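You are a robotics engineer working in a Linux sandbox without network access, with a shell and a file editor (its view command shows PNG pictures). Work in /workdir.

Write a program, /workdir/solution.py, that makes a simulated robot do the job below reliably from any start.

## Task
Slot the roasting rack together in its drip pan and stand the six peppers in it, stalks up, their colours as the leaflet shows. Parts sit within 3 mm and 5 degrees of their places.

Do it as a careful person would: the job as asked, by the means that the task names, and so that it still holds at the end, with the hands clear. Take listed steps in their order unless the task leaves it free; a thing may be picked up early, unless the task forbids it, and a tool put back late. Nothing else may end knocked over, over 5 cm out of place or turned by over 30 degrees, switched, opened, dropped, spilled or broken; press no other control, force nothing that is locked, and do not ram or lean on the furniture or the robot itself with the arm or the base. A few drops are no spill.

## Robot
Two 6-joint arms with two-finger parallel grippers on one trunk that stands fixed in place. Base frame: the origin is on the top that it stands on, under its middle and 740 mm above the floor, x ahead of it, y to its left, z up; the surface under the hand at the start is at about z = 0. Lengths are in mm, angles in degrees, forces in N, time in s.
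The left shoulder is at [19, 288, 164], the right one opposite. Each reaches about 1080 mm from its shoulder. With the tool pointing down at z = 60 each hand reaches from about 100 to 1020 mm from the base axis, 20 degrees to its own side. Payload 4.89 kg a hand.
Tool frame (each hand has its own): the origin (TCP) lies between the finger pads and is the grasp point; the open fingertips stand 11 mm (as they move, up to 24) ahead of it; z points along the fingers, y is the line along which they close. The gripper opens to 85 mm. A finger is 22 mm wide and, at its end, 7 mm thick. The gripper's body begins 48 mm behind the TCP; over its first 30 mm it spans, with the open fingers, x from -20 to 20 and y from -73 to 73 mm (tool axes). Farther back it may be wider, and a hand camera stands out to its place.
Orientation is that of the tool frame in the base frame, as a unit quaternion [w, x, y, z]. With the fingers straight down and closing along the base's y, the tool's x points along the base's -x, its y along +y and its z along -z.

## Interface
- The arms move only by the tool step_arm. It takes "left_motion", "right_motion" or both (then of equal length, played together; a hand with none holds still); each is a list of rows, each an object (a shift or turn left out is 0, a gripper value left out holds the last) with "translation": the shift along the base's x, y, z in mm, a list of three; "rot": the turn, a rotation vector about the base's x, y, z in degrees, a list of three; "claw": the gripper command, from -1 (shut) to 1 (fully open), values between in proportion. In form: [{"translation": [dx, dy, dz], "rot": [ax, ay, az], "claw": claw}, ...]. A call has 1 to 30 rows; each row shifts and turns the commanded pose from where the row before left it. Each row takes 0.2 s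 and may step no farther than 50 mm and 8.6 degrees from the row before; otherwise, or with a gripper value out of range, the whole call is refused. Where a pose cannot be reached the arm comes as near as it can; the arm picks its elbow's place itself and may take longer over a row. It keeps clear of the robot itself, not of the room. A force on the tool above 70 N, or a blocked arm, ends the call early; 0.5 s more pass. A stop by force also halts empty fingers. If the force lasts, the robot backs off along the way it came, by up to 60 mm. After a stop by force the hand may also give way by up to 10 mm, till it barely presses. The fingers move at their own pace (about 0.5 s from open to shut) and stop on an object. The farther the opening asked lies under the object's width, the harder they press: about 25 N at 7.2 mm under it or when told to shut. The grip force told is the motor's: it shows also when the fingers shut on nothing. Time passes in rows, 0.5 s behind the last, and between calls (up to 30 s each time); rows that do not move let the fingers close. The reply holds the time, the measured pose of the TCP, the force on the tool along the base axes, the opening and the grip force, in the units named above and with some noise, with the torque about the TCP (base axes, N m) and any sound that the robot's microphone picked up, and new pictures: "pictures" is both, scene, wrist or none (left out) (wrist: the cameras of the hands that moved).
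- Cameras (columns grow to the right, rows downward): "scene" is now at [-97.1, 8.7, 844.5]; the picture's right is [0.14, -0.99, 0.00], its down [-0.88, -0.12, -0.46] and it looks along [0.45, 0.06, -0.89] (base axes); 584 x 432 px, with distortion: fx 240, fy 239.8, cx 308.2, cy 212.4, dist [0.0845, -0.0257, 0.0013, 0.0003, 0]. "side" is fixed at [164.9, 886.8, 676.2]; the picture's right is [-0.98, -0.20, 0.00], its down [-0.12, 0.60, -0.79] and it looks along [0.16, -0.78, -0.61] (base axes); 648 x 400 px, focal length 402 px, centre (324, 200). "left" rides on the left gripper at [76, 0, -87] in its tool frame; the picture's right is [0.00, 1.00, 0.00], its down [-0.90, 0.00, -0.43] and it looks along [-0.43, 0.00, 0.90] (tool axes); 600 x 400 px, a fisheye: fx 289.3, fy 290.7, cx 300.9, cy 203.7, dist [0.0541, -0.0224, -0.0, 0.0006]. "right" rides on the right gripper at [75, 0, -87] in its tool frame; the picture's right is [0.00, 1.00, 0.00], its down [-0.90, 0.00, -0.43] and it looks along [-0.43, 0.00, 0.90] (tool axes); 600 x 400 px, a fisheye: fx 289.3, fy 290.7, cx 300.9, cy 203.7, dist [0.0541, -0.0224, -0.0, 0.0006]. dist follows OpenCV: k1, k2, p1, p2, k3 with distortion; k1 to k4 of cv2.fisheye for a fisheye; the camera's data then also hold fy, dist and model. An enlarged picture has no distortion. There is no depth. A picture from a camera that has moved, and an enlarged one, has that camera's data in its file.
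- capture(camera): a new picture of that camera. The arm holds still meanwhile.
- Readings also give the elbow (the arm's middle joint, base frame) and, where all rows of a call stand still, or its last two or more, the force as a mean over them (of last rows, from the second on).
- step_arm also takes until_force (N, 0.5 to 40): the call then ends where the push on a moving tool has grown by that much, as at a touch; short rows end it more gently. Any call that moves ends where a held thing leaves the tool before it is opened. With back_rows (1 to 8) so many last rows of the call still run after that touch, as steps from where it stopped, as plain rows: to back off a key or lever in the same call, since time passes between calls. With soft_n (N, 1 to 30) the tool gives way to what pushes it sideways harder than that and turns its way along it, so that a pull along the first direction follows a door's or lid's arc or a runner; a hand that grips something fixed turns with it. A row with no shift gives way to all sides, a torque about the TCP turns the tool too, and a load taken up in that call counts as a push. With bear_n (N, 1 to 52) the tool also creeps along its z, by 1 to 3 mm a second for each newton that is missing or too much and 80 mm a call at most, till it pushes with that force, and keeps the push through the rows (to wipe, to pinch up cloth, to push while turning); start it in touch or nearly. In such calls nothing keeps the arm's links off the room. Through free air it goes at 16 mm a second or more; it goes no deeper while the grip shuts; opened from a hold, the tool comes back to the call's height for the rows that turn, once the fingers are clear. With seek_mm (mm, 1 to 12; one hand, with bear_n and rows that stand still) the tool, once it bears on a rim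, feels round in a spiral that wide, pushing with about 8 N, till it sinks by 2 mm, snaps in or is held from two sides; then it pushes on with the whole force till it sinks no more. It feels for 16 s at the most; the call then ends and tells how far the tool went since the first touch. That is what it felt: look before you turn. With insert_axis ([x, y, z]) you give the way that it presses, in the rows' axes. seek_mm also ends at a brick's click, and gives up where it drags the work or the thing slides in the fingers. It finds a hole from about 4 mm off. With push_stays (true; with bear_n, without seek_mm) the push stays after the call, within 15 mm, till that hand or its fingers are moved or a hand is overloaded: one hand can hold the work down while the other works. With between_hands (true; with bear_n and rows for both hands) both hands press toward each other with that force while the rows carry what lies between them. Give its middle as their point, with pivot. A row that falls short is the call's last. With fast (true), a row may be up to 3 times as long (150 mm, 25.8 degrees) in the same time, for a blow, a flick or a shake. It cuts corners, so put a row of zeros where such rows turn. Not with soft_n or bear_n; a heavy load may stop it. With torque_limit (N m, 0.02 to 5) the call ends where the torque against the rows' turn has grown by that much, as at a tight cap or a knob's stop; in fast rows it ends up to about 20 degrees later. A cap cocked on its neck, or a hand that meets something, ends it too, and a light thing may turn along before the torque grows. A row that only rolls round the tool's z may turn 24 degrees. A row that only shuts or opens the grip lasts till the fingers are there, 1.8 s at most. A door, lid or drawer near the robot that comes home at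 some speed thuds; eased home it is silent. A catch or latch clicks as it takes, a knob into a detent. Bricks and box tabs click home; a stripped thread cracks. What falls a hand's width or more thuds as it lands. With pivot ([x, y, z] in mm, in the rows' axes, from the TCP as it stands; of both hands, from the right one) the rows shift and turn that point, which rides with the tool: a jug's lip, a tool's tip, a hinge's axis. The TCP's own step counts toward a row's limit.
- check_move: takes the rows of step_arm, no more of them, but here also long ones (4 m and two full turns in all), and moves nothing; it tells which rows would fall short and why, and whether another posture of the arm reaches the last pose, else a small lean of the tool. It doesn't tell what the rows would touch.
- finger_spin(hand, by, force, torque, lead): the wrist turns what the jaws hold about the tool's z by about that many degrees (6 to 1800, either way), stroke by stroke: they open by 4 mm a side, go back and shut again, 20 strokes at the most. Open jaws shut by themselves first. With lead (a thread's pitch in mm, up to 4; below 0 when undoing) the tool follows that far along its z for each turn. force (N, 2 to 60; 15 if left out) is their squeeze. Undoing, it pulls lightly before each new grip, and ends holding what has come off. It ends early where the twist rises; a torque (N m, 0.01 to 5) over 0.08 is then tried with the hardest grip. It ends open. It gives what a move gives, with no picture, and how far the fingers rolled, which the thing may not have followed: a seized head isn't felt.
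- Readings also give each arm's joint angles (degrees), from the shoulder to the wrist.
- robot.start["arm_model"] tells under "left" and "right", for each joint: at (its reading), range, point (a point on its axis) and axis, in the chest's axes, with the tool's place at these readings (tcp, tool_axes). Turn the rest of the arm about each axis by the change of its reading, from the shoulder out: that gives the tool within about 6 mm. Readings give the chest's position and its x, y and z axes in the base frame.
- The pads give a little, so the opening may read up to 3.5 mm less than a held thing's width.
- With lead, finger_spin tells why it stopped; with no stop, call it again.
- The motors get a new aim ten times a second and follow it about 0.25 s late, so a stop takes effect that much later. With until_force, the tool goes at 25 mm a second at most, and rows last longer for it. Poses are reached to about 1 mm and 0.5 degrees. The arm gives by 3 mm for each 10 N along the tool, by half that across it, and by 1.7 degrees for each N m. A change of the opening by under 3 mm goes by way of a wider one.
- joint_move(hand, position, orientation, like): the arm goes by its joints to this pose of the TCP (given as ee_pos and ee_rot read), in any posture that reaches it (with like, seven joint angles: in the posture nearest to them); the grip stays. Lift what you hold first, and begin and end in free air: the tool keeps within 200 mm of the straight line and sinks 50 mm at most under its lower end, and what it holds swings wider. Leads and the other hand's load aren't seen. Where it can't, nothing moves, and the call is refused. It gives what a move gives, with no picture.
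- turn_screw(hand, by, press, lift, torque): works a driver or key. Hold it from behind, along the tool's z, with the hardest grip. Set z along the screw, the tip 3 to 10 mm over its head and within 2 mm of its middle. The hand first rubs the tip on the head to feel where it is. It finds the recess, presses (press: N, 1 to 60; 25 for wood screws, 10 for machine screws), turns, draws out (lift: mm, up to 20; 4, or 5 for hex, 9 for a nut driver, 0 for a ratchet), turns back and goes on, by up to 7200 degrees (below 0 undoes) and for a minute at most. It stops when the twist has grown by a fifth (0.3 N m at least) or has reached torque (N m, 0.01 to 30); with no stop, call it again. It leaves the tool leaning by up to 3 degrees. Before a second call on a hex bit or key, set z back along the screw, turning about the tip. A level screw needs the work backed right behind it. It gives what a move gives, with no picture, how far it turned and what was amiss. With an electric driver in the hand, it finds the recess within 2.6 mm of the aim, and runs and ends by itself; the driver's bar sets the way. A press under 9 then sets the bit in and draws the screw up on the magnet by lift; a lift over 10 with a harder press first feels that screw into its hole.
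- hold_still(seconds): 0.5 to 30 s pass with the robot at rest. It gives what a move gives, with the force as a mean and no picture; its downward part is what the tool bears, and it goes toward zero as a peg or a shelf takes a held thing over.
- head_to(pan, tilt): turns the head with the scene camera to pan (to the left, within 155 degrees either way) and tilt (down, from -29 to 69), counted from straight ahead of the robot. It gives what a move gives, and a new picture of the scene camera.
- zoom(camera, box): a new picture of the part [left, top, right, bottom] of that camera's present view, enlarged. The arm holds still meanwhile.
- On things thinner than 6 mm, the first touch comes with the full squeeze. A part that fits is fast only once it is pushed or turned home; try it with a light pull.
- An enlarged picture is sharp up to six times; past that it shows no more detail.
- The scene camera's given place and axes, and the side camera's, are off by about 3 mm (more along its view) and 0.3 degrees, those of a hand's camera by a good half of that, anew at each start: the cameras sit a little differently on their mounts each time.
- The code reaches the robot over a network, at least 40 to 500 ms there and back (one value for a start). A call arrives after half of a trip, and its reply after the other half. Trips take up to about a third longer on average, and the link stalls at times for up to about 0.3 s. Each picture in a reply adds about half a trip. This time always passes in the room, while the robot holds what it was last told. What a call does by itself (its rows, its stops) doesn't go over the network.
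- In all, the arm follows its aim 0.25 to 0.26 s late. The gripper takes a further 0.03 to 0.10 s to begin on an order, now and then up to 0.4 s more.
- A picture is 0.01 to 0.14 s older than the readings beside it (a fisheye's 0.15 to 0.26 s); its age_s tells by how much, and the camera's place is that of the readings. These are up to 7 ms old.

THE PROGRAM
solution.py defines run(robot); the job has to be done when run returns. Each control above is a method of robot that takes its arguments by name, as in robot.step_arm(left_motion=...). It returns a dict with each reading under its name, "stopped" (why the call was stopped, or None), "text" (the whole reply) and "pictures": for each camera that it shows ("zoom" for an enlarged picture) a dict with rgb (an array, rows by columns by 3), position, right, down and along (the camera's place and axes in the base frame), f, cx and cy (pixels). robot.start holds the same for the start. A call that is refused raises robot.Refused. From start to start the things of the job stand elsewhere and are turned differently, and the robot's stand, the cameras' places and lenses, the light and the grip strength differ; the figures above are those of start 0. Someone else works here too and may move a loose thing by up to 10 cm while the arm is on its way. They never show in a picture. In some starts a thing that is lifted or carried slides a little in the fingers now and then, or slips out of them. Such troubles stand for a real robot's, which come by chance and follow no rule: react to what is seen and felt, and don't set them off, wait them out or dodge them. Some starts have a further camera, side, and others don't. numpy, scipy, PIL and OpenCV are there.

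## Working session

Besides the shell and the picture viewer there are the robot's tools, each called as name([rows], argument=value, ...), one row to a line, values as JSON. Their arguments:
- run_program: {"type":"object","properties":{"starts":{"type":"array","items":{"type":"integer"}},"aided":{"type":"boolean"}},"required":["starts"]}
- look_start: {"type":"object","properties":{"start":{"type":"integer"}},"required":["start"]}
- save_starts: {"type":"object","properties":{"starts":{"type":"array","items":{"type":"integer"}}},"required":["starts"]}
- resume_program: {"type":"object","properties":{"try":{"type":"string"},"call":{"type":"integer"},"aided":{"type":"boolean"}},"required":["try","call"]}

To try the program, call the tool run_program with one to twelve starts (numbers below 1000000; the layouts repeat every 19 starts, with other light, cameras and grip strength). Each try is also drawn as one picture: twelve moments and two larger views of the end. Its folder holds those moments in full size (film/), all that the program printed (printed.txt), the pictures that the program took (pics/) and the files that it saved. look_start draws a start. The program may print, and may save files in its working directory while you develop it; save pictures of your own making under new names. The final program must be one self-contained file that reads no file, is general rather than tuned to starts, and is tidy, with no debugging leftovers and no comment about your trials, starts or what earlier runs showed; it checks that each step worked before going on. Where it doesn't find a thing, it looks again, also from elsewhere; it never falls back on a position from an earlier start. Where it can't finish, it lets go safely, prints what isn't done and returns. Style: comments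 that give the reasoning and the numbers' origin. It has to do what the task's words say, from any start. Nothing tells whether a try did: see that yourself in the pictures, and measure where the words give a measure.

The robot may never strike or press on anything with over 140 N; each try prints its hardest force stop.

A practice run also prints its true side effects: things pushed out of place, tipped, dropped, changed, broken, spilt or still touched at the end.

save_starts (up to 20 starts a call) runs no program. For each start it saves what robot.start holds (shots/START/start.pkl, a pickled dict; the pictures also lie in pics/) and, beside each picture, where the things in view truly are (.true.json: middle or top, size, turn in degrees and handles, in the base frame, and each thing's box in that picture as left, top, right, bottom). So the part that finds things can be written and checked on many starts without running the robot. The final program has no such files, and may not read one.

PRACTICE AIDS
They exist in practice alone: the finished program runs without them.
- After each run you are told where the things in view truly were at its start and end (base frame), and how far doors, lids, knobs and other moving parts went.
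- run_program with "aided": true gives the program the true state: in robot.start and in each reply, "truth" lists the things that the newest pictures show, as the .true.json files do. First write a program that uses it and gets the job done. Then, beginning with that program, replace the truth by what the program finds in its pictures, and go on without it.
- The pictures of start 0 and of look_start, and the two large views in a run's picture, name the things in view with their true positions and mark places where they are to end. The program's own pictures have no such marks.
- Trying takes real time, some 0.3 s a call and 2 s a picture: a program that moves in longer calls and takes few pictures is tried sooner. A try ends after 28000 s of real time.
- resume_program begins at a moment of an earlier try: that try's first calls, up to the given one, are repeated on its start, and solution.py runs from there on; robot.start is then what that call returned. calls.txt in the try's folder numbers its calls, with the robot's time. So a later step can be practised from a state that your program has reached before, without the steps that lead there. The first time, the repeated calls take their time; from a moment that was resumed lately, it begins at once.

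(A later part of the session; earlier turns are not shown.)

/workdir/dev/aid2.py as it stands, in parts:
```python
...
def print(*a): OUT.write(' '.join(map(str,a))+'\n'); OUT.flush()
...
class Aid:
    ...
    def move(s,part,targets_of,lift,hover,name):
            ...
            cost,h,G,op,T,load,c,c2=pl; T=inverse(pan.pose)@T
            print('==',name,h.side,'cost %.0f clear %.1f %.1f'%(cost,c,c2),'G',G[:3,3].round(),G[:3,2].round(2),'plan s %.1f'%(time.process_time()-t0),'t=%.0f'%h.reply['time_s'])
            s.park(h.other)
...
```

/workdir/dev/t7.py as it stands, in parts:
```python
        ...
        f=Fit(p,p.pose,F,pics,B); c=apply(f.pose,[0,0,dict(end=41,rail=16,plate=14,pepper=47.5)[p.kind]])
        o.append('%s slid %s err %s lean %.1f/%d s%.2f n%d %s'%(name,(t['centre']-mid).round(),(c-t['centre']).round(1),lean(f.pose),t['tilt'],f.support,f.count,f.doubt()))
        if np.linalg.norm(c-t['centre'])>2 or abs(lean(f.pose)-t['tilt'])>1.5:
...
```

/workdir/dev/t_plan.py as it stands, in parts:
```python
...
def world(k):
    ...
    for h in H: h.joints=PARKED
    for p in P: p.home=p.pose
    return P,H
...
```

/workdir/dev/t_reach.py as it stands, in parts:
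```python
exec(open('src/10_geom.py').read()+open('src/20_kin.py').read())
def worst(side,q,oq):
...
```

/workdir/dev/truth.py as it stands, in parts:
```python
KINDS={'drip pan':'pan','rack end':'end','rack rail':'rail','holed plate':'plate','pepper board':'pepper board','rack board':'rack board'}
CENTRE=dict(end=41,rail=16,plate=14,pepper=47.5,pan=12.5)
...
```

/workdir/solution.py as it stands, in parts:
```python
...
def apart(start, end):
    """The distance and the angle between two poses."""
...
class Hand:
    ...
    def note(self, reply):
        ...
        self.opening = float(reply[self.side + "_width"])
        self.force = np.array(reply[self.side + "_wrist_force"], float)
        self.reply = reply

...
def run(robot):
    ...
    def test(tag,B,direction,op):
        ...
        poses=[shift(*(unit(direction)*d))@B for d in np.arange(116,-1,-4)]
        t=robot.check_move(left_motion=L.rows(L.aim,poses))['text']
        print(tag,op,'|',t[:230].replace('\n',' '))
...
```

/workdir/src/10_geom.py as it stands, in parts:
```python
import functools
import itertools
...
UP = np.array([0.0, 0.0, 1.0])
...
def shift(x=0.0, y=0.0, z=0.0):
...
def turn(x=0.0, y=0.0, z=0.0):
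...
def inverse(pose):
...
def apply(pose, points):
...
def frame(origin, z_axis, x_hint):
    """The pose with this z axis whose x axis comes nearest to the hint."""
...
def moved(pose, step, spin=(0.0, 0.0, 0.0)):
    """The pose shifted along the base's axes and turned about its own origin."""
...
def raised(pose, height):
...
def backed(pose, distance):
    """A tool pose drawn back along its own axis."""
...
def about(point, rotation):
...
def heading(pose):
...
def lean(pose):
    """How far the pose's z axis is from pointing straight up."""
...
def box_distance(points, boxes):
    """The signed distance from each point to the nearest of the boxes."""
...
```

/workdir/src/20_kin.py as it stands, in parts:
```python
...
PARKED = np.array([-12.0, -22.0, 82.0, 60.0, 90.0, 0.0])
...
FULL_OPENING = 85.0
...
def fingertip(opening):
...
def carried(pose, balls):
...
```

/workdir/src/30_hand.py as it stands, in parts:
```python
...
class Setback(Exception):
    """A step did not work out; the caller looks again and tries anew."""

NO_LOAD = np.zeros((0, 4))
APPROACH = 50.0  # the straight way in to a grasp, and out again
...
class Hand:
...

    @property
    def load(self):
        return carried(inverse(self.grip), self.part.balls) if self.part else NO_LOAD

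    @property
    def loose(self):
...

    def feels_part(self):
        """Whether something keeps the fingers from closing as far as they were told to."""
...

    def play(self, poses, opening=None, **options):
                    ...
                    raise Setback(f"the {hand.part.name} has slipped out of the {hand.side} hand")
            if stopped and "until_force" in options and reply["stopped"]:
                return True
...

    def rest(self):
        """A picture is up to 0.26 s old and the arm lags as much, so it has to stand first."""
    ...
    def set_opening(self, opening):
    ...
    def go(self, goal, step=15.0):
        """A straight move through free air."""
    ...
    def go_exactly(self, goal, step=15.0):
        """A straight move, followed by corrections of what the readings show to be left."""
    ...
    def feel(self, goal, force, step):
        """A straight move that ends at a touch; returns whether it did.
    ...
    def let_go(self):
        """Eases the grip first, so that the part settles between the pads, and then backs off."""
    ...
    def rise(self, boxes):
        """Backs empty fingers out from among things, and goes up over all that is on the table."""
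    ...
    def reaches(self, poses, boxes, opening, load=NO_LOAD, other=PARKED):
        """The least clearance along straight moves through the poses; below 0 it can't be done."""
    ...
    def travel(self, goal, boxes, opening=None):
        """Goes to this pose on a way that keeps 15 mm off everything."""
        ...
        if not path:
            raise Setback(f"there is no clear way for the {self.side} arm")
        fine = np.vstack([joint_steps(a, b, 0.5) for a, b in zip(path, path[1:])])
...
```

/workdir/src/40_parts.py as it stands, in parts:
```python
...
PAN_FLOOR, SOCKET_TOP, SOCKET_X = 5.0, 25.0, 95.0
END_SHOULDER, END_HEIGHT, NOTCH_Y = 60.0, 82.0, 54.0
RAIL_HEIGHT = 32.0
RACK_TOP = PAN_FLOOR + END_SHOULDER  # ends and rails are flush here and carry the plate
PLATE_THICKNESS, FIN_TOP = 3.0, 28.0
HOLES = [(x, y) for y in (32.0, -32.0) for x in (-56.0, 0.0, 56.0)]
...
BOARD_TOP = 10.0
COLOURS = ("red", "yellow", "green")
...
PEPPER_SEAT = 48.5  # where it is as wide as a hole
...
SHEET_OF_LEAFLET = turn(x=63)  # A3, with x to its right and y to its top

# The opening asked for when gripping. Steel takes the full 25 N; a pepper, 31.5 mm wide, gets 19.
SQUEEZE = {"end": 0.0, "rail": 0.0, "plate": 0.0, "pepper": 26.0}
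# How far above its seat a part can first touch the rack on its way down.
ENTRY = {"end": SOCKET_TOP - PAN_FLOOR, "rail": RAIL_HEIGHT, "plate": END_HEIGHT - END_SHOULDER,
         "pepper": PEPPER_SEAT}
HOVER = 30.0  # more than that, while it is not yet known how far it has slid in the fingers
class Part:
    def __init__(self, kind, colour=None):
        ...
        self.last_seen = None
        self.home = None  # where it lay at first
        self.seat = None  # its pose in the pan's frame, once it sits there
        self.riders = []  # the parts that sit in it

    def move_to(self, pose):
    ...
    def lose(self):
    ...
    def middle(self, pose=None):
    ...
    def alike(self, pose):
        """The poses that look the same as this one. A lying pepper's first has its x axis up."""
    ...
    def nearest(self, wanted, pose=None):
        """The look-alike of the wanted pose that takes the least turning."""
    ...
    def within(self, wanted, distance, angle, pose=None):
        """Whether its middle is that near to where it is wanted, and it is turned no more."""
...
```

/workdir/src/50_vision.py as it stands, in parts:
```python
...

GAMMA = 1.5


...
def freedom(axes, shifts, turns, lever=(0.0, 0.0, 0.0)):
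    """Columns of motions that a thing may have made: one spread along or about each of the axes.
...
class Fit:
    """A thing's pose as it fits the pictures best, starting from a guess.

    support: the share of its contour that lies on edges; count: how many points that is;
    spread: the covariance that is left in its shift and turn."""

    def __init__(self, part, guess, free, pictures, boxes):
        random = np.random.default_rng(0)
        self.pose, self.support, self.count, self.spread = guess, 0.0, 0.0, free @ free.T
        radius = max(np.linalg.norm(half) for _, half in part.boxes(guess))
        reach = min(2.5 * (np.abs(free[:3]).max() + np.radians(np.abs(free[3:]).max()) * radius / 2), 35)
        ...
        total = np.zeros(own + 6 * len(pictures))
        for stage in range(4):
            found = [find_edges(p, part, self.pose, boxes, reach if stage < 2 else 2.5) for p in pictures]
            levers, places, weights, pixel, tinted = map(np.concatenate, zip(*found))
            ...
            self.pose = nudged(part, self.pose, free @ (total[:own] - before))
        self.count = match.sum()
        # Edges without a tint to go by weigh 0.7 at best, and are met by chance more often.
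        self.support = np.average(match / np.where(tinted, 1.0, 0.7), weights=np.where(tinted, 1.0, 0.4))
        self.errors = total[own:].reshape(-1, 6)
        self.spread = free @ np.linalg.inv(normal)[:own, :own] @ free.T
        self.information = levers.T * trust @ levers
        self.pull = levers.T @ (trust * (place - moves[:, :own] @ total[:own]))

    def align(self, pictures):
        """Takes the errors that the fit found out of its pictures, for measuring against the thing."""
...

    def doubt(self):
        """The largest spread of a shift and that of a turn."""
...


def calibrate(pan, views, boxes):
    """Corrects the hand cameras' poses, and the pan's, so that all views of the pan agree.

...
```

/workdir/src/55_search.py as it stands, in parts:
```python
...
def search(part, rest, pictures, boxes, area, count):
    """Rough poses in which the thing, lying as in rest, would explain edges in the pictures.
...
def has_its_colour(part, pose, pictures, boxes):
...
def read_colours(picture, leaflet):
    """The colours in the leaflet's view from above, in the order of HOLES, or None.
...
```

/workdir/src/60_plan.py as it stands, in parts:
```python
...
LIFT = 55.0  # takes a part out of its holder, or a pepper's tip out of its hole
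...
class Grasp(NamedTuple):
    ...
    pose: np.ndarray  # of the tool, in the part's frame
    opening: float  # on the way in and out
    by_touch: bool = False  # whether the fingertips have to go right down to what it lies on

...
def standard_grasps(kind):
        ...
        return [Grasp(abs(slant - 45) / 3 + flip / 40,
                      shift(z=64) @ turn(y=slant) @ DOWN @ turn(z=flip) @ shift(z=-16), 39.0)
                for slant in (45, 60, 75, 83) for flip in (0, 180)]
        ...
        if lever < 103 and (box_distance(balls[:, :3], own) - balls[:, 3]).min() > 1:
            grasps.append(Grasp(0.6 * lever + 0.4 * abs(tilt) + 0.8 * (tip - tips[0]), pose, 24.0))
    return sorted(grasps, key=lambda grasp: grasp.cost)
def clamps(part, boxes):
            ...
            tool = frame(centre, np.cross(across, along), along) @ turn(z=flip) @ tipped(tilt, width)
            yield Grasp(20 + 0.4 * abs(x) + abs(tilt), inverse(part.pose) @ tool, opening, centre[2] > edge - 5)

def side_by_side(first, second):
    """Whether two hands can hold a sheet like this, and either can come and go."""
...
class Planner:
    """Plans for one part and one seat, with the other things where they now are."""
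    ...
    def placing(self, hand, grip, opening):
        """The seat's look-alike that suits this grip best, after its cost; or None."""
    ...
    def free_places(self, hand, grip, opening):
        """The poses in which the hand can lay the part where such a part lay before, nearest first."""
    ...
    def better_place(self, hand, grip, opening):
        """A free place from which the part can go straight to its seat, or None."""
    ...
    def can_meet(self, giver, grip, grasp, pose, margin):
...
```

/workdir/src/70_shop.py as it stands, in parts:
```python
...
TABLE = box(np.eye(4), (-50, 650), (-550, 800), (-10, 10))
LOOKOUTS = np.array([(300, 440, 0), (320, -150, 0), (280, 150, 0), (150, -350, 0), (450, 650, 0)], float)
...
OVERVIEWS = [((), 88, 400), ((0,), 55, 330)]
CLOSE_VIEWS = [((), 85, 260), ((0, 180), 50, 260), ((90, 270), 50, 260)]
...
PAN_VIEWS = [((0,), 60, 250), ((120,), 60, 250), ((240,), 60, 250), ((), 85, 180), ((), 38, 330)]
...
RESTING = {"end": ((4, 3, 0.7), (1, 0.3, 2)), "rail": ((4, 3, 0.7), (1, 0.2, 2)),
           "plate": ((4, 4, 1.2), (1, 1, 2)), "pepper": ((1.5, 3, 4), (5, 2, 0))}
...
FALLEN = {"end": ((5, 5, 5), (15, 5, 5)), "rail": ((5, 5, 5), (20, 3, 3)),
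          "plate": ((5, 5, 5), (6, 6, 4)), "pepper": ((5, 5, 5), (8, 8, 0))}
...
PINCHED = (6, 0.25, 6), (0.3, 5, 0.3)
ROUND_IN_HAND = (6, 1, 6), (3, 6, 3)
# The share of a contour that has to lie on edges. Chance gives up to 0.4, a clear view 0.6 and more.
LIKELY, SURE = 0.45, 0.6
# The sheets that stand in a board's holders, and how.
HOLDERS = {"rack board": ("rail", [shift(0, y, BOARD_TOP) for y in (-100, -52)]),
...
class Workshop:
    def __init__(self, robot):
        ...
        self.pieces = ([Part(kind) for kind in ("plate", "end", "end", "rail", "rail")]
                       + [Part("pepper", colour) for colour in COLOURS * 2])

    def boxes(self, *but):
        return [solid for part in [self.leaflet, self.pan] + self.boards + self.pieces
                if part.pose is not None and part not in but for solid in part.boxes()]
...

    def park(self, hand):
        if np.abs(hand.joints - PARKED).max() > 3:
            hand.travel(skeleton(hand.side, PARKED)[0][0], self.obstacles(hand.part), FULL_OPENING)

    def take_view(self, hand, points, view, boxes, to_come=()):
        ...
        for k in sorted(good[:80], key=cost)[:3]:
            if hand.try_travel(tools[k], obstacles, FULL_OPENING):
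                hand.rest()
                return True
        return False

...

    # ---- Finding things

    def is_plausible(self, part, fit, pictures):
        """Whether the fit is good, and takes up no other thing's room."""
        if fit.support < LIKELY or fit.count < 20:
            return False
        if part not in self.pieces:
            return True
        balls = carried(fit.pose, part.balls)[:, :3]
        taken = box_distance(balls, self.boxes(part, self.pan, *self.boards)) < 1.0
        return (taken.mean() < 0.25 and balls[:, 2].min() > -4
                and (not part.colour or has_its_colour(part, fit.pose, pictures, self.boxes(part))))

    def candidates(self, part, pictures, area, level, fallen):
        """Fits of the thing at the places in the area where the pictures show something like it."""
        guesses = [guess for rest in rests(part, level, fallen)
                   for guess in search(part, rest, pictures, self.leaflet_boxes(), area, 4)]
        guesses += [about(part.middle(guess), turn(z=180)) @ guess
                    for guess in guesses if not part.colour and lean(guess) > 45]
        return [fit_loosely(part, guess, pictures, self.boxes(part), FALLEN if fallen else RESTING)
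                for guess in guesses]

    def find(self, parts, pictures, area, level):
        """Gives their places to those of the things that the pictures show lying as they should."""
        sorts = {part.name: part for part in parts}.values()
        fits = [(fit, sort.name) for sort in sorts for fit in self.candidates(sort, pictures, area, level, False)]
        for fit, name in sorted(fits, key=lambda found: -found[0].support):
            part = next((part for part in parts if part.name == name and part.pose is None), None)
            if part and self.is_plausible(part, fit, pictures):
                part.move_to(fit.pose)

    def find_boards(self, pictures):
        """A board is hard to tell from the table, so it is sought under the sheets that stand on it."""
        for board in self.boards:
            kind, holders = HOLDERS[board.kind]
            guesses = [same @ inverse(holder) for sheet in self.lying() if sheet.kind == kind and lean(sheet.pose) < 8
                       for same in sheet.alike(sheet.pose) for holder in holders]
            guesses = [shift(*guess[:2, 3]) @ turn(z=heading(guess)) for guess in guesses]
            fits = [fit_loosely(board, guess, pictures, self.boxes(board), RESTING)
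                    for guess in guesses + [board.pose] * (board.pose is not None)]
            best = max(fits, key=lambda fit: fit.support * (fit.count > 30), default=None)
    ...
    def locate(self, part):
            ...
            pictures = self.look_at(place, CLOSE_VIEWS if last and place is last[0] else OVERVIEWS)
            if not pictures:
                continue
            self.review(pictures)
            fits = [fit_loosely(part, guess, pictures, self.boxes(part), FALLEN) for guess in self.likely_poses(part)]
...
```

```bash
cd /workdir && python3 - <<'E'
p='src/70_shop.py'; s=open(p).read()
a=s.index("    # ---- Finding things")
s=s[:a]+'''    # ---- Finding things

    def is_possible(self, part, pose, pictures):
        """Whether a piece there would take up no other's room, and show its own colour."""
        if part not in self.pieces:
            return True
        balls = carried(pose, part.balls)[:, :3]
        taken = box_distance(balls, self.boxes(part, self.pan, *self.boards)) < 1.0
        return (taken.mean() < 0.25 and balls[:, 2].min() > -4
                and (not part.colour or has_its_colour(part, pose, pictures, self.boxes(part))))

    def candidates(self, part, pictures, area, level, fallen):
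        """Fits of the thing at the places in the area where the pictures show something like it."""
        guesses = [guess for rest in rests(part, level, fallen)
                   for guess in search(part, rest, pictures, self.leaflet_boxes(), area, 4)]
        # A sheet on its side, or a half-built rack, differs but little from itself turned round.
        guesses += [about(part.middle(guess), turn(z=180)) @ guess
                    for guess in guesses if part.riders or (lean(guess) > 45 and not part.colour)]
        return [fit_loosely(part, guess, pictures, self.boxes(part), FALLEN if fallen else RESTING)
                for guess in guesses]

    def find(self, parts, pictures, level):
        """Gives their places to those of the things that the pictures show lying as they should."""
        sorts = {part.name: part for part in parts}.values()
        fits = [(fit, sort.name) for sort in sorts for fit in self.candidates(sort, pictures, TABLE, level, False)]
        for fit, name in sorted(fits, key=lambda found: -found[0].support):
            part = next((part for part in parts if part.name == name and part.pose is None), None)
            if part and fit.good and self.is_possible(part, fit.pose, pictures):
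                part.move_to(fit.pose)

    def find_boards(self, pictures):
        """A board is hard to tell from the table, so it is sought under the sheets that stand on it."""
        for board in self.boards:
            kind, holders = HOLDERS[board.kind]
            guesses = [same @ inverse(holder) for sheet in self.lying() if sheet.kind == kind and lean(sheet.pose) < 8
                       for same in sheet.alike(sheet.pose) for holder in holders]
            guesses = [shift(*guess[:2, 3]) @ turn(z=heading(guess)) for guess in guesses]
            fits = [fit_loosely(board, guess, pictures, self.boxes(board), RESTING)
                    for guess in guesses + [board.pose] * (board.pose is not None)]
            best = max((fit for fit in fits if fit.seen > 80), key=lambda fit: fit.support, default=None)
            if best and (best.good or board.pose is None):
                board.pose = best.pose

    def review(self, pictures):
        """Follows the lying pieces that the pictures show, and gives up the places of those gone."""
        for part in self.lying():
            fit = fit_loosely(part, part.pose, pictures, self.boxes(part), RESTING)
            if fit.seen > 100 and fit.support > SURE and not part.within(fit.pose, 2.5, 2.5):
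                part.pose = fit.pose
            elif fit.seen > 100 and fit.support < UNLIKELY:
                part.lose()

    def locate(self, part):
        """Seeks a thing round its last place, then all over the table; returns whether it is found."""
        stations = [(place, OVERVIEWS) for place in LOOKOUTS]
        likely = [] if part.last_seen is None else [part.last_seen]
        if likely:
            stations.insert(0, (part.middle(part.last_seen) * [1, 1, 0], CLOSE_VIEWS))
        levels = [PAN_FLOOR] if part in self.pieces else [0.0]
        if part in self.pieces and self.pan.pose is not None:  # it may have fallen into or on to the rack
            likely += [self.pan.pose @ seat for seat in SEATS[part.kind] if not self.is_filled(seat)]
            levels += [RACK_TOP] * bool(self.pan.riders)
        for place, views in stations:
            pictures = self.look_at(place, views)
            if not pictures:
                continue
            self.review(pictures)
            fits = [fit_loosely(part, guess, pictures, self.boxes(part), FALLEN) for guess in likely]
            for level in levels:
                fits += self.candidates(part, pictures, round_about(place, 220), level, True)
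            fits = [fit for fit in fits
                    if fit.support > UNLIKELY and fit.seen > 40 and self.is_possible(part, fit.pose, pictures)]
            for fit in sorted(fits, key=lambda fit: -fit.support)[:2]:
                close = self.look_at(part.middle(fit.pose), CLOSE_VIEWS, True) or pictures
                fit = fit_loosely(part, fit.pose, close, self.boxes(part), FALLEN)
                if fit.good and self.is_possible(part, fit.pose, close):
                    part.move_to(fit.pose)
                    self.find_boards(pictures)
                    return True
        return False

    def find_missing(self):
        """Finds whatever is not known to be anywhere. The job goes on without a piece that is gone."""
        for thing in (self.leaflet, self.pan):
            if thing.pose is None and not self.locate(thing):
                raise Setback(f"the {thing.name} is nowhere to be seen")
        while part := next((part for part in self.pieces if part.pose is None), None):
            if not self.locate(part):
                print(f"One {part.name} is nowhere to be seen.")
                self.pieces.remove(part)

    def survey(self):
        """Finds everything, and on the way measures how the hand cameras sit on their mounts."""
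        for hand in self.hands:
            self.park(hand)
        pictures = [self.photograph(hand) for hand in (None, *self.hands)]
        for thing in (self.leaflet, self.pan):
            self.find([thing], pictures, 0.0)
            if thing.pose is None and not self.locate(thing):
                raise Setback(f"the {thing.name} is nowhere to be seen")
        self.colours = self.colours or self.read_leaflet()
        views = [self.look_at(self.pan.middle(), PAN_VIEWS, hand=hand) for hand in self.hands]
        mounts, fewest = calibrate(self.pan, views, self.leaflet_boxes())
        if fewest < 4:
            self.pan.lose()
            raise Setback("the views of the pan do not agree")
        for hand, mount in zip(self.hands, mounts):
            hand.mount = mount
        pictures = [picture for place in LOOKOUTS[1::-1] for picture in self.look_at(place, OVERVIEWS)]
        self.find(self.pieces, pictures, BOARD_TOP)
        self.find_boards(pictures)
        self.homes = [(part.kind, part.pose) for part in self.lying()]

    def read_leaflet(self):
        """The colours for the holes: through the head's camera, or else from nearer by."""
        panel = apply(self.leaflet.pose @ SHEET_OF_LEAFLET, [130, 60, 0])
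        colours = read_colours(self.photograph(None, panel), self.leaflet)
        for view in (((180,), 55, 300), ((140, 220), 45, 250), ((180,), 70, 220)):
            if not colours:
                pictures = self.look_at(panel, [view], True)
                colours = pictures and read_colours(pictures[0], self.leaflet)
        return colours

    # ---- Measuring

    def observe(self, hand, to_come=()):
        """Brings the other hand's camera to look at what this hand holds, square to its slipping."""
        part = hand.part
        bearing = heading((hand.pose if part.colour else part.pose) @ turn(z=90))
        points = carried(part.pose, part.balls)[::1 if part.colour else 3, :3]
        if not self.take_view(hand.other, points, ((bearing, bearing + 180), 42, 280), self.boxes(part), to_come):
            raise Setback(f"the {hand.other.side} hand finds no view of the {part.name}")

    def both_views(self, hand, target):
        hand.rest()
        return [self.photograph(hand), self.photograph(hand.other, target)]

    def measure(self, hand, pictures):
        """Finds out how the part now lies in the fingers."""
        part, fits = hand.part, []
        for slide, pivot in [(0, 0), *itertools.product((0, 20, -20), (14, -14, 28, -28)), (25, 0), (-25, 0)]:
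            guess = hand.pose @ shift(x=slide) @ turn(y=pivot) @ inverse(hand.grip)
            free = freedom(hand.pose, *(ROUND_IN_HAND if part.colour else PINCHED), part.middle(guess) - hand.pose[:3, 3])
            fits.append(Fit(part, guess, free, pictures, self.boxes(part)))
            if fits[-1].good and fits[-1].support > SURE:
                break
        best = max(fits, key=lambda fit: fit.support * fit.good)
        if not best.good:
            raise Setback(f"the pictures do not show how the {part.name} lies in the hand")
        part.pose, hand.grip = best.pose, inverse(best.pose) @ hand.pose

    def follow_pan(self, pictures):
        """Checks that the pan is where it was, follows it if nudged, and sets the pictures right by it."""
        pan, boxes = self.pan, self.boxes(self.pan, *self.pan.riders)
        fit = fit_loosely(pan, pan.pose, pictures, boxes, RESTING)
        if not fit.good:
            pan.lose()
            raise Setback("the pan is not where it was")
        guess = pan.pose if pan.within(fit.pose, 1.5, 0.8) else fit.pose
        fit = Fit(pan, guess, freedom(guess, (0.3, 0.3, 0), (0, 0, 0.15)), pictures, boxes)
        pan.move_to(fit.pose)
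        fit.align(pictures)
        return pictures

    def look_at_rack(self):
        return self.follow_pan(self.look_at(self.pan.middle() + 50 * UP, CLOSE_VIEWS, True))

    def is_filled(self, seat):
        return any(rider.seat is seat for rider in self.pan.riders)

    def sits(self, part, seat, pictures):
        """Whether the part is seen in its seat, with room for the error of measuring (about 1 mm)."""
        wanted = self.pan.pose @ seat
        fit = Fit(part, wanted, freedom(wanted, *SEATED[part.kind]), pictures, self.boxes(part))
        return fit.good and part.within(wanted, 2.3, 3.8, fit.pose)
'''
s=s.replace('''# The share of a contour that has to lie on edges. Chance gives up to 0.4, a clear view 0.6 and more.
LIKELY, SURE = 0.45, 0.6
''','')
s=s.replace('''                       + [Part("pepper", colour) for colour in COLOURS * 2])
''','''                       + [Part("pepper", colour) for colour in COLOURS * 2])
        self.colours = None  # for the holes, as the leaflet shows them
        self.homes = []  # the kind and the first place of each piece
''')
s=s.replace('''            if hand.try_travel(tools[k], obstacles, FULL_OPENING):
                hand.rest()
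                return True
''','''            with contextlib.suppress(NoWay):
                hand.travel(tools[k], obstacles, FULL_OPENING)
                hand.rest()
                return True
''')
open(p,'w').write(s)

p='src/10_geom.py'; s=open(p).read()
s=s.replace("import functools","import contextlib\nimport functools")
open(p,'w').write(s)

p='src/30_hand.py'; s=open(p).read()
s=s.replace('''NO_LOAD = np''','''class NoWay(Setback):
    """No clear way was found for an arm, which has not moved."""


NO_LOAD = np''')
s=s.replace('raise Setback(f"there is no clear way','raise NoWay(f"there is no clear way')
open(p,'w').write(s)

p='src/40_parts.py'; s=open(p).read()
s=s.replace("        self.home = None  # where it lay at first\n","")
s=s.replace('''

# The opening asked for when gripping.''','''
# Where the parts belong, in the pan's frame.
SEATS = {"end": [shift(x, 0, PAN_FLOOR) @ turn(z=90) for x in (-SOCKET_X, SOCKET_X)],
         "rail": [shift(0, y, RACK_TOP - RAIL_HEIGHT) for y in (NOTCH_Y, -NOTCH_Y)],
         "plate": [shift(z=RACK_TOP)],
         "pepper": [shift(*hole, RACK_TOP + PLATE_THICKNESS - PEPPER_SEAT) for hole in HOLES]}
# The opening asked for when gripping.''')
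open(p,'w').write(s)

p='src/50_vision.py'; s=open(p).read()
s=s.replace("GAMMA = 1.5\n",'''GAMMA = 1.5  # from pixel values to light; with it, bright and dark things measure their true size
# The share of a contour that lies on edges: chance gives up to 0.4, a clear view 0.6 and more.
UNLIKELY, LIKELY, SURE = 0.3, 0.45, 0.6
''')
s=s.replace('''    support: the share of its contour that lies on edges; count: how many points that is;
    spread: the covariance that is left in its shift and turn."""''','''    seen: how many points of its contour are in view; support: the share that lies on edges."""''')
s=s.replace("self.pose, self.support, self.count, self.spread = guess, 0.0, 0.0, free @ free.T","self.pose, self.support, self.seen, self.errors = guess, 0.0, 0, np.zeros((len(pictures), 6))")
s=s.replace('''        for stage in range(4):
            found''','''        for stage in range(4 if pictures else 0):
            found''') if 0 else s
s=s.replace("        self.count = match.sum()\n","        self.seen = len(match)\n")
s=s.replace("        self.spread = free @ np.linalg.inv(normal)[:own, :own] @ free.T\n","")
a=s.index("    def doubt(self)"); b=s.index("def calibrate")
s=s[:a].rstrip()+"\n\n\n"+s[b:]
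s=s.replace('''    def align(self''','''    @property
    def good(self):
        return self.support > LIKELY and self.seen > 30

    def align(self''')
s=s.replace('''        radius = max(np.linalg.norm(half) for _, half in part.boxes(guess))''','''        if not pictures:
            return
        radius = max(np.linalg.norm(half) for _, half in part.boxes(guess))''')
open(p,'w').write(s)

p='src/60_plan.py'; s=open(p).read()
s=s.replace('''    opening: float  # on the way in and out
''','''    width: float  # of the part between the pads
    opening: float  # on the way in
''')
s=s.replace("shift(z=-16), 39.0)","shift(z=-16), 31.5, 39.0)")
s=s.replace("(tip - tips[0]), pose, 24.0))","(tip - tips[0]), pose, 5.0, 24.0))")
s=s.replace("inverse(part.pose) @ tool, opening, centre[2] > edge - 5)","inverse(part.pose) @ tool, width, opening,\n                        centre[2] > edge - 5)")
open(p,'w').write(s)
E
cat > src/80_job.py <<'E'


# --------------------------------------------------------------------------------------------
# The job
# --------------------------------------------------------------------------------------------

# The middle holes are filled first: the outer ones leave the hand more room beside a neighbour.
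HOLE_ORDER = (1, 4, 0, 2, 3, 5)
# Aims beside the seat, in the part's own axes. The plate's slots have only 1 mm of play to each side.
DITHER = ((0, 0), (0, 0), (1.5, 0), (-1.5, 0), (0, 1.5), (0, -1.5))
# A pepper let go this high above its seat still has play in the hole, and rights itself as it drops.
PEPPER_DROP = 7.0


class Job:
    def __init__(self, robot):
        self.shop = Workshop(robot)
        self.troubles = 0  # since the last grasp

    def planner(self, part, seat):
        shop = self.shop
        homes = [home for kind, home in shop.homes if kind == part.kind]
        return Planner(shop.hands, part, shop.pan.pose @ seat, shop.boxes(part), homes)

    def holder(self):
        return next((hand for hand in self.shop.hands if hand.part), None)

    # ---- Getting hold of a part

    def take(self, hand, part, pose, grasp):
        """Grips the part, lying or held out by the other hand, after a last look from close by."""
        shop = self.shop
        hand.travel(backed(pose @ grasp.pose, APPROACH), shop.obstacles(), grasp.opening)
        if hand.other.part:
            shop.measure(hand.other, shop.both_views(hand, part.middle()))
        else:
            hand.rest()
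            pictures = [shop.photograph(hand), shop.photograph(hand, part.middle())]
            fit = fit_loosely(part, pose, pictures, shop.boxes(part), RESTING)
            if fit.good:
                part.pose = fit.pose
            elif part.last_seen is None or not part.within(part.last_seen, 4.0, 4.0):
                part.lose()  # unless a search has only just confirmed this place
                raise Setback(f"the {part.name} is not where it was")
        tool = part.nearest(part.pose, pose) @ grasp.pose
        way = [hand.pose, backed(tool, APPROACH), tool]
        if hand.reaches(way, shop.boxes(part), grasp.opening, other=hand.other.joints) < -2:
            raise Setback(f"the {part.name} has shifted too far for this grasp")
        hand.go_exactly(way[1], 8.0)
        if hand.feel(backed(hand.aim, 6 * grasp.by_touch - APPROACH), 8.0, 4.0):
            self.miss(hand, part, "touched something short of")
        if grasp.by_touch and hand.feel(backed(hand.aim, -10.0), 4.0, 1.0):
            hand.go(backed(hand.aim, 0.8 + fingertip(grasp.width) - fingertip(grasp.opening)))
        hand.set_opening(SQUEEZE[part.kind])
        if not SQUEEZE[part.kind] + 1.5 < hand.opening < grasp.width + 4:
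            hand.set_opening(grasp.opening)
            self.miss(hand, part, "did not close on")
        hand.part, hand.grip, self.troubles = part, grasp.pose, 0
        part.pose = hand.pose @ inverse(hand.grip)

    @staticmethod
    def miss(hand, part, how):
        if not hand.other.part:
            part.lose()
        raise Setback(f"the {hand.side} hand {how} the {part.name}")

    def fetch(self, name, seat):
        """Picks up the easiest part of this name; but first one that lies in the pan, being in the way."""
        shop = self.shop
        parts = [part for part in shop.lying() if part.name == name]
        parts = [part for part in parts if box_distance(part.middle() * [1, 1, 0], shop.pan.boxes()) < 10] or parts
        for part in parts:
            if part.within(shop.pan.pose @ seat, 10.0, 20.0) and self.accept(part, seat, shop.look_at_rack()):
                return
        for plan in (Planner.direct, Planner.indirect):
            picks = [(pick, part) for part in parts if (pick := plan(self.planner(part, seat), part.pose))]
            if picks:
                (_, hand, pose, grasp), part = min(picks, key=lambda option: option[0].cost)
                shop.park(hand.other)
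                self.take(hand, part, pose, grasp)
                hand.go(raised(hand.aim, LIFT), 10.0)
                return
        for part in parts:
            part.lose()
        raise Setback(f"no {name} lies within reach")

    def hand_over(self, giver, planner, pose, grasp):
        shop, part = self.shop, giver.part
        shop.park(giver.other)
        giver.travel(pose @ giver.grip, shop.obstacles(part))
        shop.observe(giver)
        shop.measure(giver, shop.both_views(giver, part.middle()))
        if not (side_by_side(giver.grip, grasp.pose) and planner.can_meet(giver, giver.grip, grasp, part.pose, 0.0)):
            raise Setback(f"the {part.name} has slid too far for this hand-over")
        self.take(giver.other, part, part.pose, grasp)
        giver.let_go()

    def lay_down(self, hand, pose):
        shop, part = self.shop, hand.part
        shop.park(hand.other)
        hand.travel(raised(pose @ hand.grip, LIFT), shop.obstacles(part))
        with contextlib.suppress(Setback):  # unmeasured, it still goes down by touch
            shop.observe(hand, [pose @ hand.grip])
            shop.measure(hand, shop.both_views(hand, part.middle()))
        hand.go_exactly(raised(part.nearest(pose) @ hand.grip, 24.0), 6.0)
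        hand.feel(raised(hand.aim, -26.0), 4.0, 1.5)
        hand.let_go()
        part.pose = pose

    # ---- Seating it

    def deliver(self, hand, seat):
        """Seats the part if this grip allows it, or else brings about a better grip."""
        planner = self.planner(hand.part, seat)
        if self.troubles < 4:
            if placing := planner.placing(hand, hand.grip, hand.loose):
                return self.insert(hand, seat, placing[1])
            if meeting := planner.hand_over(hand, hand.grip, False) or planner.hand_over(hand, hand.grip, True):
                return self.hand_over(hand, planner, *meeting)
        place = planner.better_place(hand, hand.grip, hand.loose)
        return self.put_down(hand) if place is None else self.lay_down(hand, place)

    def put_down(self, hand):
        """Lays the part in a free place or, failing that, on whatever is under it."""
        part = hand.part
        for pose in self.planner(part, SEATS[part.kind][0]).free_places(hand, hand.grip, hand.loose):
            with contextlib.suppress(NoWay):
                return self.lay_down(hand, pose)
        hand.feel(raised(hand.aim, -carried(part.pose, part.balls)[:, 2].min()), 4.0, 2.0)
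        hand.let_go()
        return part.lose()

    def insert(self, hand, seat, wanted):
        """Holds the part over its seat, measures it against the pan, and feels it down."""
        shop, part = self.shop, hand.part
        entry, place = ENTRY[part.kind], wanted @ hand.grip
        shop.park(hand.other)
        hand.travel(raised(place, entry + HOVER), shop.obstacles(part))
        shop.observe(hand, [place, backed(place, APPROACH)])
        shop.measure(hand, shop.follow_pan(shop.both_views(hand, (part.middle() + part.middle(wanted)) / 2)))
        for aside in DITHER:
            place = part.nearest(shop.pan.pose @ seat) @ shift(*aside) @ hand.grip
            way = [raised(place, entry + 4), place, backed(place, APPROACH)]
            if hand.reaches(way, shop.boxes(part), hand.loose, other=hand.other.joints) < -2:
                raise Setback(f"the {part.name} has slid too far to be seated from here")
            hand.go_exactly(way[0], 6.0)
            if self.lower(hand, seat):
                break
            hand.go(raised(hand.aim, entry + 6 - self.height(part, seat)), 4.0)
        else:
            raise Setback(f"the {part.name} does not go in")
        hand.let_go()
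        if not self.accept(part, seat, shop.follow_pan(shop.both_views(hand, part.middle()))):
            part.lose()
            raise Setback(f"the {part.name} is not seen to sit in its place")

    def height(self, part, seat):
        return (part.middle() - part.middle(self.shop.pan.pose @ seat))[2]

    def lower(self, hand, seat):
        """Feels the part straight down; returns whether it is then far enough in to be let go.

        A sheet let go early jams, so it is taken right home: gently, then harder past a lead-in."""
        shop, part = self.shop, hand.part
        for force in (4.0, 8.0):
            if part.colour:
                hand.feel(raised(hand.aim, PEPPER_DROP - self.height(part, seat)), force, 2.0)
                if self.height(part, seat) < 2 * PEPPER_DROP:
                    return True
            else:
                hand.feel(raised(hand.aim, -2.5 - self.height(part, seat)), force, 1.2)
            shop.measure(hand, shop.follow_pan(shop.both_views(hand, part.middle())))
            if part.within(shop.pan.pose @ seat, *((2 * PEPPER_DROP, 8.0) if part.colour else (2.0, 2.5))):
                return True
            if self.height(part, seat) > ENTRY[part.kind] - 2:
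                break
        return False

    def accept(self, part, seat, pictures):
        """Counts the part as seated if the pictures show it so."""
        pan = self.shop.pan
        if self.shop.sits(part, seat, pictures):
            part.seat, part.pose = seat, pan.pose @ seat
            pan.riders.append(part)
        return part.seat is seat

    # ---- The whole

    def recover(self):
        """After a setback: owns up to what has been dropped, and takes the hands out of the work."""
        for hand in self.shop.hands:
            if hand.part and not hand.feels_part():
                part, hand.part = hand.part, None
                if hand.other.part is not part:
                    part.lose()
        for hand in self.shop.hands:
            hand.rise(self.shop.boxes(hand.part))

    def persist(self, action, is_done, tries):
        """Repeats an action till its aim is met, recovering from setbacks; returns whether it is."""
        upset = False
        for _ in range(tries):
            if is_done() and not upset:
                break
            try:
                if upset:
                    self.recover()
                upset = False
                if not is_done():
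                    action()
            except Setback as trouble:
                print(f"Setback: {trouble}.")
                upset, self.troubles = True, self.troubles + 1
        return is_done()

    def advance(self, name, seat):
        """The next step toward filling the seat."""
        self.shop.find_missing()
        if hand := self.holder():
            self.deliver(hand, seat)
        else:
            self.fetch(name, seat)

    def inspect(self):
        """Looks the rack over. A pepper that has been disturbed since is due to be set again."""
        shop = self.shop
        shop.find_missing()
        pictures = shop.look_at_rack()
        for part in [rider for rider in shop.pan.riders if not shop.sits(rider, rider.seat, pictures)]:
            if part.colour:
                shop.pan.riders.remove(part)
                part.seat = None
                part.lose()
            else:
                print(f"A last look does not confirm that one {part.name} still sits in its place.")
        self.inspected = True

    def steps(self):
        """The leaflet's steps, each as the name of a part and its seat."""
        steps = [(kind, seat) for kind in STEEL for seat in SEATS[kind]]
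        colours = self.shop.colours or ["unknown"] * len(HOLES)
        return steps + [(f"{colours[hole]} pepper", SEATS["pepper"][hole]) for hole in HOLE_ORDER]

    def build(self):
        """Goes through the steps that are not done; steel that is missing ends it, as all rests on it."""
        shop = self.shop
        for name, seat in self.steps():
            if not shop.is_filled(seat) and any(part.name == name and part.seat is None for part in shop.pieces):
                self.persist(functools.partial(self.advance, name, seat), functools.partial(shop.is_filled, seat), 14)
                self.persist(lambda: self.put_down(self.holder()), lambda: not self.holder(), 3)
            if name in STEEL and not shop.is_filled(seat):
                return


def run(robot):
    job = Job(robot)
    shop = job.shop
    if job.persist(shop.survey, lambda: bool(shop.homes), 4):
        for _ in range(3):
            job.build()
            seated, job.inspected = len(shop.pan.riders), False
            job.persist(job.inspect, lambda: job.inspected, 3)
            if len(shop.pan.riders) == seated:
                break
    for hand in shop.hands:
        job.persist(functools.partial(shop.park, hand), lambda hand=hand: shop.is_parked(hand), 3)
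    left = [name for name, seat in job.steps() if not shop.is_filled(seat)]
    print("Not in place: " + ", ".join(left) + "." if left else "The rack is built and the peppers stand in it.")
E
python3 - <<'E'
p='/workdir/src/70_shop.py'; s=open(p).read()
s=s.replace('''    def park(self, hand):
        if np.abs(hand.joints - PARKED).max() > 3:
''','''    @staticmethod
    def is_parked(hand):
        return np.abs(hand.joints - PARKED).max() < 3

    def park(self, hand):
        if not self.is_parked(hand):
''')
open(p,'w').write(s)
E
sed -i 's/^    for p in P: p.home=p.pose/    for p in P: p.home=p.pose/' dev/t_plan.py; cat src/[0-9]*.py | wc; python3 -c "exec(open('/workdir/dev/vis.py').read())"; ls runs/014_start36 runs/014_start36/pics | head -30; head -20 runs/014_start36/calls.txt
```

```text
   1984   13054  103297
runs/014_start36:
calls.txt
film
film.png
log.pkl
log.txt
pics
printed.txt
solution.py

runs/014_start36/pics:
000_left.json
000_left.png
000_right.json
000_right.png
000_scene.json
000_scene.png
000_side.json
000_side.png
004_scene.json
004_scene.png
005_left.json
005_left.png
006_right.json
006_right.png
007_zoom.json
007_zoom.png
008_zoom.json
008_zoom.png
012_left.json
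1 3.1 s step_arm
2 5.7 s step_arm
3 6.0 s capture
4 6.5 s capture
5 6.9 s capture
6 7.3 s zoom
7 7.8 s zoom
8 10.8 s step_arm
9 12.0 s step_arm
10 12.3 s capture
11 18.8 s step_arm
12 19.9 s step_arm
13 20.2 s capture
14 24.8 s step_arm
15 26.0 s step_arm
16 26.2 s capture
17 33.2 s step_arm
18 34.4 s step_arm
19 34.7 s capture
20 39.0 s step_arm
```

```bash
cd /workdir && wc -l src/*.py && cat > dev/wrap.py <<'E'


# ======== development wrapper: logs only ========
import pickle,time,traceback,os,sys
np.set_printoptions(precision=1,suppress=True,linewidth=200,floatmode='fixed')
class D:
    out=None; t=0; calls=0; truth=[]; pics=[]; fits=[]; states=[]; cpu0=0; known={}; moves=[]
def print(*a): D.out.write('%5.0f #%d '%(D.t,D.calls)+' '.join(map(str,a))+'\n'); D.out.flush()
NAMES={'pan':'drip pan','end':'rack end','rail':'rack rail','plate':'holed plate','leaflet':'roasting rack leaflet'}
CEN=dict(end=(0,0,41),rail=(0,0,16),plate=(0,0,14),pepper=(0,0,47.5),pan=(0,0,12.5),leaflet=(0,96,133))
def terr(part,pose,truth=None):
    c=apply(pose,CEN.get(part.kind,(0,0,11.5))); T=[t for t in (truth or D.truth) if t['name']==NAMES.get(part.kind,part.name)]
    if not T: return 'at %s'%c
    t=min(T,key=lambda t:np.linalg.norm(t['centre']-c)); e=c-t['centre']
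    y=(heading(pose)-t['yaw']+90)%180-90 if not part.colour else (np.degrees(np.arctan2(pose[1,2],pose[0,2]))-t['yaw']+180)%360-180 if t['tilt']>30 else 0
    return '%serr%s yaw%.1f lean%.1f/%d'%('!!' if np.linalg.norm(e)>2.5 else '',e,y,lean(pose),t['tilt'])
class Proxy:
    def __init__(s,r): s.r=r; s.start=r.start; s.Refused=r.Refused
    def __getattr__(s,n):
        def f(**k):
            D.calls+=1; r=getattr(s.r,n)(**k); D.t=r.get('time_s',D.t); D.last=r
            if n=='step_arm':
                side='left' if 'left_motion' in k else 'right'
                D.moves.append((D.calls,D.t,side,len(k[side+'_motion']),k.get('until_force'),r[side+'_ee_pos'],r[side+'_width'],r[side+'_wrist_force'],r['stopped']))
                if r['stopped'] and 'until_force' not in k: print('   STOP',r['stopped'][:160],r[side+'_ee_pos'],r[side+'_wrist_force'])
                snd=[l for l in r['text'].split('\n') if 'sound' in l.lower() or 'thud' in l.lower()]
                if snd: print('   SOUND',snd[0][:120])
            elif r.get('truth'): D.truth=r['truth']
            return r
        return f
def wrap(cls,name,after=None,before=None):
    f=getattr(cls,name)
    def g(*a,**k):
        b=before(*a,**k) if before else None
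        r=f(*a,**k)
        if after: after(r,b,*a,**k)
        return r
    setattr(cls,name,g)
def _photo(r,b,s,hand=None,target=None):
    r.id=len(D.pics); r.truth=D.last.get('truth') or []
    D.pics.append(dict(call=D.calls,t=D.t,cam='zoom' if target is not None else hand.side if hand else 'scene',side=hand.side if hand else 'scene',balls=r.robot_balls.astype('f4'),mount=hand.mount if hand else None,truth=r.truth))
wrap(Workshop,'photograph',_photo)
def _fit(r,b,s,part,guess,free,pictures,boxes):
    s.no=len(D.fits); s.truth=[t for p in pictures for t in p.truth]; D.fit=s
    D.fits.append(dict(call=D.calls,kind=part.kind,colour=part.colour,riders=[(q.kind,q.colour,q.seat) for q in part.riders],guess=guess,free=free,pics=[(p.id,p.pose,p.slack) for p in pictures],boxes=boxes,pose=s.pose,support=s.support,seen=s.seen,by=sys._getframe(2).f_code.co_name+'<'+sys._getframe(3).f_code.co_name))
    by=D.fits[-1]['by']
    if by.split('<')[0] in('measure','sits') or by.endswith(('<take','<follow_pan')) or (by.endswith('<locate') and s.support>.3):
        who=by.replace('fit_loosely<','').split('<')[0]
        print('     fit%d %s %s s%.2f n%d moved%s %s'%(s.no,who,part.name,s.support,s.seen,part.middle(s.pose)-part.middle(guess),terr(part,s.pose,s.truth)))
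wrap(Fit,'__init__',_fit)
def _found(r,b,s,parts,pictures,level):
    for p in parts:
        f=[f for f in D.fits[b:] if f['pose'] is p.pose]
        print('  found',p.name,'s%.2f n%d'%(f[0]['support'],f[0]['seen']) if f else '',terr(p,p.pose,[t for q in pictures for t in q.truth]) if p.pose is not None else 'NONE !!')
wrap(Workshop,'find',_found,lambda *a:len(D.fits))
wrap(Workshop,'find_boards',lambda r,b,s,pics:[print('  board',p.name,terr(p,p.pose,[t for q in pics for t in q.truth]) if p.pose is not None else None) for p in s.boards])
wrap(Workshop,'read_leaflet',lambda r,b,s:print('  colours',r))
wrap(Workshop,'locate',lambda r,b,s,p:print('  located',p.name,r,terr(p,p.pose) if r else ''),lambda s,p:print('  locate',p.name))
wrap(Workshop,'take_view',lambda r,b,s,h,p,v,*a:r or print('  NO VIEW',h.side,p.mean(0),v))
_cal=calibrate
def calibrate(pan,views,boxes):
    r=_cal(pan,views,boxes); print('  calibrated',r[1],[len(v) for v in views],terr(pan,pan.pose)); return r
wrap(Job,'take',lambda r,b,s,h,p,pose,g:print('   gripped w=%.1f'%h.opening),lambda s,h,p,pose,g:print(' take',p.name,h.side,'cost %.0f'%g.cost,'at',p.middle(),'tip',apply(g.pose,[0,0,22]),'dir',g.pose[:3,2]*10,'touch'*int(g.by_touch),'cpu %.0f'%time.process_time()))
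for n in('insert','hand_over','lay_down','put_down'): wrap(Job,n,None,lambda s,h,*a,n=n:print(' '+n,h.side,h.part.name))
wrap(Job,'lower',lambda r,b,s,h,seat:print('   lower',r,'height %.1f w=%.1f'%(s.height(h.part,seat),h.opening)))
wrap(Hand,'feel',lambda r,b,h,goal,force,step:r and print('     touch f%.0f short %.1f'%(force,apart(h.pose,goal)[0]),D.last[h.side+'_wrist_force']))
wrap(Job,'accept',lambda r,b,s,p,seat,pics:print(' ==> accept',p.name,r))
def snapshot(job):
    s=job.shop; A=[s.leaflet,s.pan]+s.boards+s.pieces
    seat=lambda p:None if p.seat is None else [q is p.seat for q in SEATS[p.kind]].index(True)
    D.states.append(dict(call=D.calls,t=D.t,parts=[(p.kind,p.colour,p.pose,p.last_seen,seat(p)) for p in A],colours=s.colours,homes=s.homes,hands=[(h.mount,A.index(h.part) if h.part else None,h.grip,h.aim) for h in s.hands]))
wrap(Job,'advance',None,lambda s,*a:snapshot(s))
wrap(Job,'inspect',None,lambda s,*a:(snapshot(s),print(' inspect')))
RESUME=None
def restore(job,st):
    s=job.shop; s.pieces=[Part(k,c) for k,c,*_ in st['parts'][4:]]; A=[s.leaflet,s.pan]+s.boards+s.pieces
    for p,(k,c,pose,last,seat) in zip(A,st['parts']):
        p.pose,p.last_seen=pose,last
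        if seat is not None: p.seat=SEATS[k][seat]; s.pan.riders.append(p)
    s.colours,s.homes=st['colours'],st['homes']
    for h,(m,i,g,aim) in zip(s.hands,st['hands']): h.mount,h.part,h.grip,h.aim=m,None if i is None else A[i],g,aim
if_resume=lambda r,b,job,robot:RESUME and restore(job,RESUME['state'])
wrap(Job,'__init__',if_resume)
_run=run
def run(robot):
    D.out=open('log.txt','w'); P=Proxy(robot)
    if RESUME:
        D.calls=RESUME['state']['call']; P.start=dict(P.hold_still(seconds=0.5)); P.start['pictures']={c:P.capture(camera=c)['pictures'][c] for c in('scene','left','right')}
    try:
        _run(P)
        T=P.capture(camera='scene').get('truth') or []
        pan=[t for t in T if t['name']=='drip pan']
        if pan:
            F=inverse(shift(*pan[0]['centre'][:2])@turn(z=pan[0]['yaw']))
            print('FINAL',*['%s%s/%d'%(t['name'].replace('rack ','')[:4],apply(F,t['centre']).round().astype(int),t['tilt']) for t in T if t['name'].endswith(('pepper','end','rail','plate'))])
    except Exception: print('CRASH',traceback.format_exc())
    finally:
        print('cpu %.0f'%time.process_time()); pickle.dump(dict(pics=D.pics,fits=D.fits,states=D.states,moves=D.moves),open('log.pkl','wb'))
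E
cat > dev/build.sh <<'E'
#!/bin/bash
# build.sh [run call]  -> solution.py with the logging wrapper (and a saved state to resume from)
cd /workdir; cat src/[0-9]*.py dev/wrap.py > solution.py
if [ -n "$1" ]; then python3 - "$1" "$2" <<'P'
import pickle,sys,glob,base64
L=pickle.load(open(glob.glob(f'/workdir/runs/{sys.argv[1]}*/log.pkl')[0],'rb'))
st=[s for s in L['states'] if s['call']<=int(sys.argv[2])][-1]; print('resume at call',st['call'])
open('/workdir/solution.py','a').write("import base64\nRESUME=pickle.loads(base64.b64decode(%r))\n"%base64.b64encode(pickle.dumps(dict(state=st))))
P
fi
python3 -c "exec(open('/workdir/solution.py').read())"
E
chmod +x dev/build.sh; dev/build.sh; python3 -m pyflakes solution.py 2>/dev/null | head
```

```text
   141 src/10_geom.py
   245 src/20_kin.py
   168 src/30_hand.py
   115 src/40_parts.py
   131 src/45_shapes.py
   262 src/50_vision.py
   113 src/55_search.py
   215 src/60_plan.py
   326 src/70_shop.py
   268 src/80_job.py
  1984 total
```

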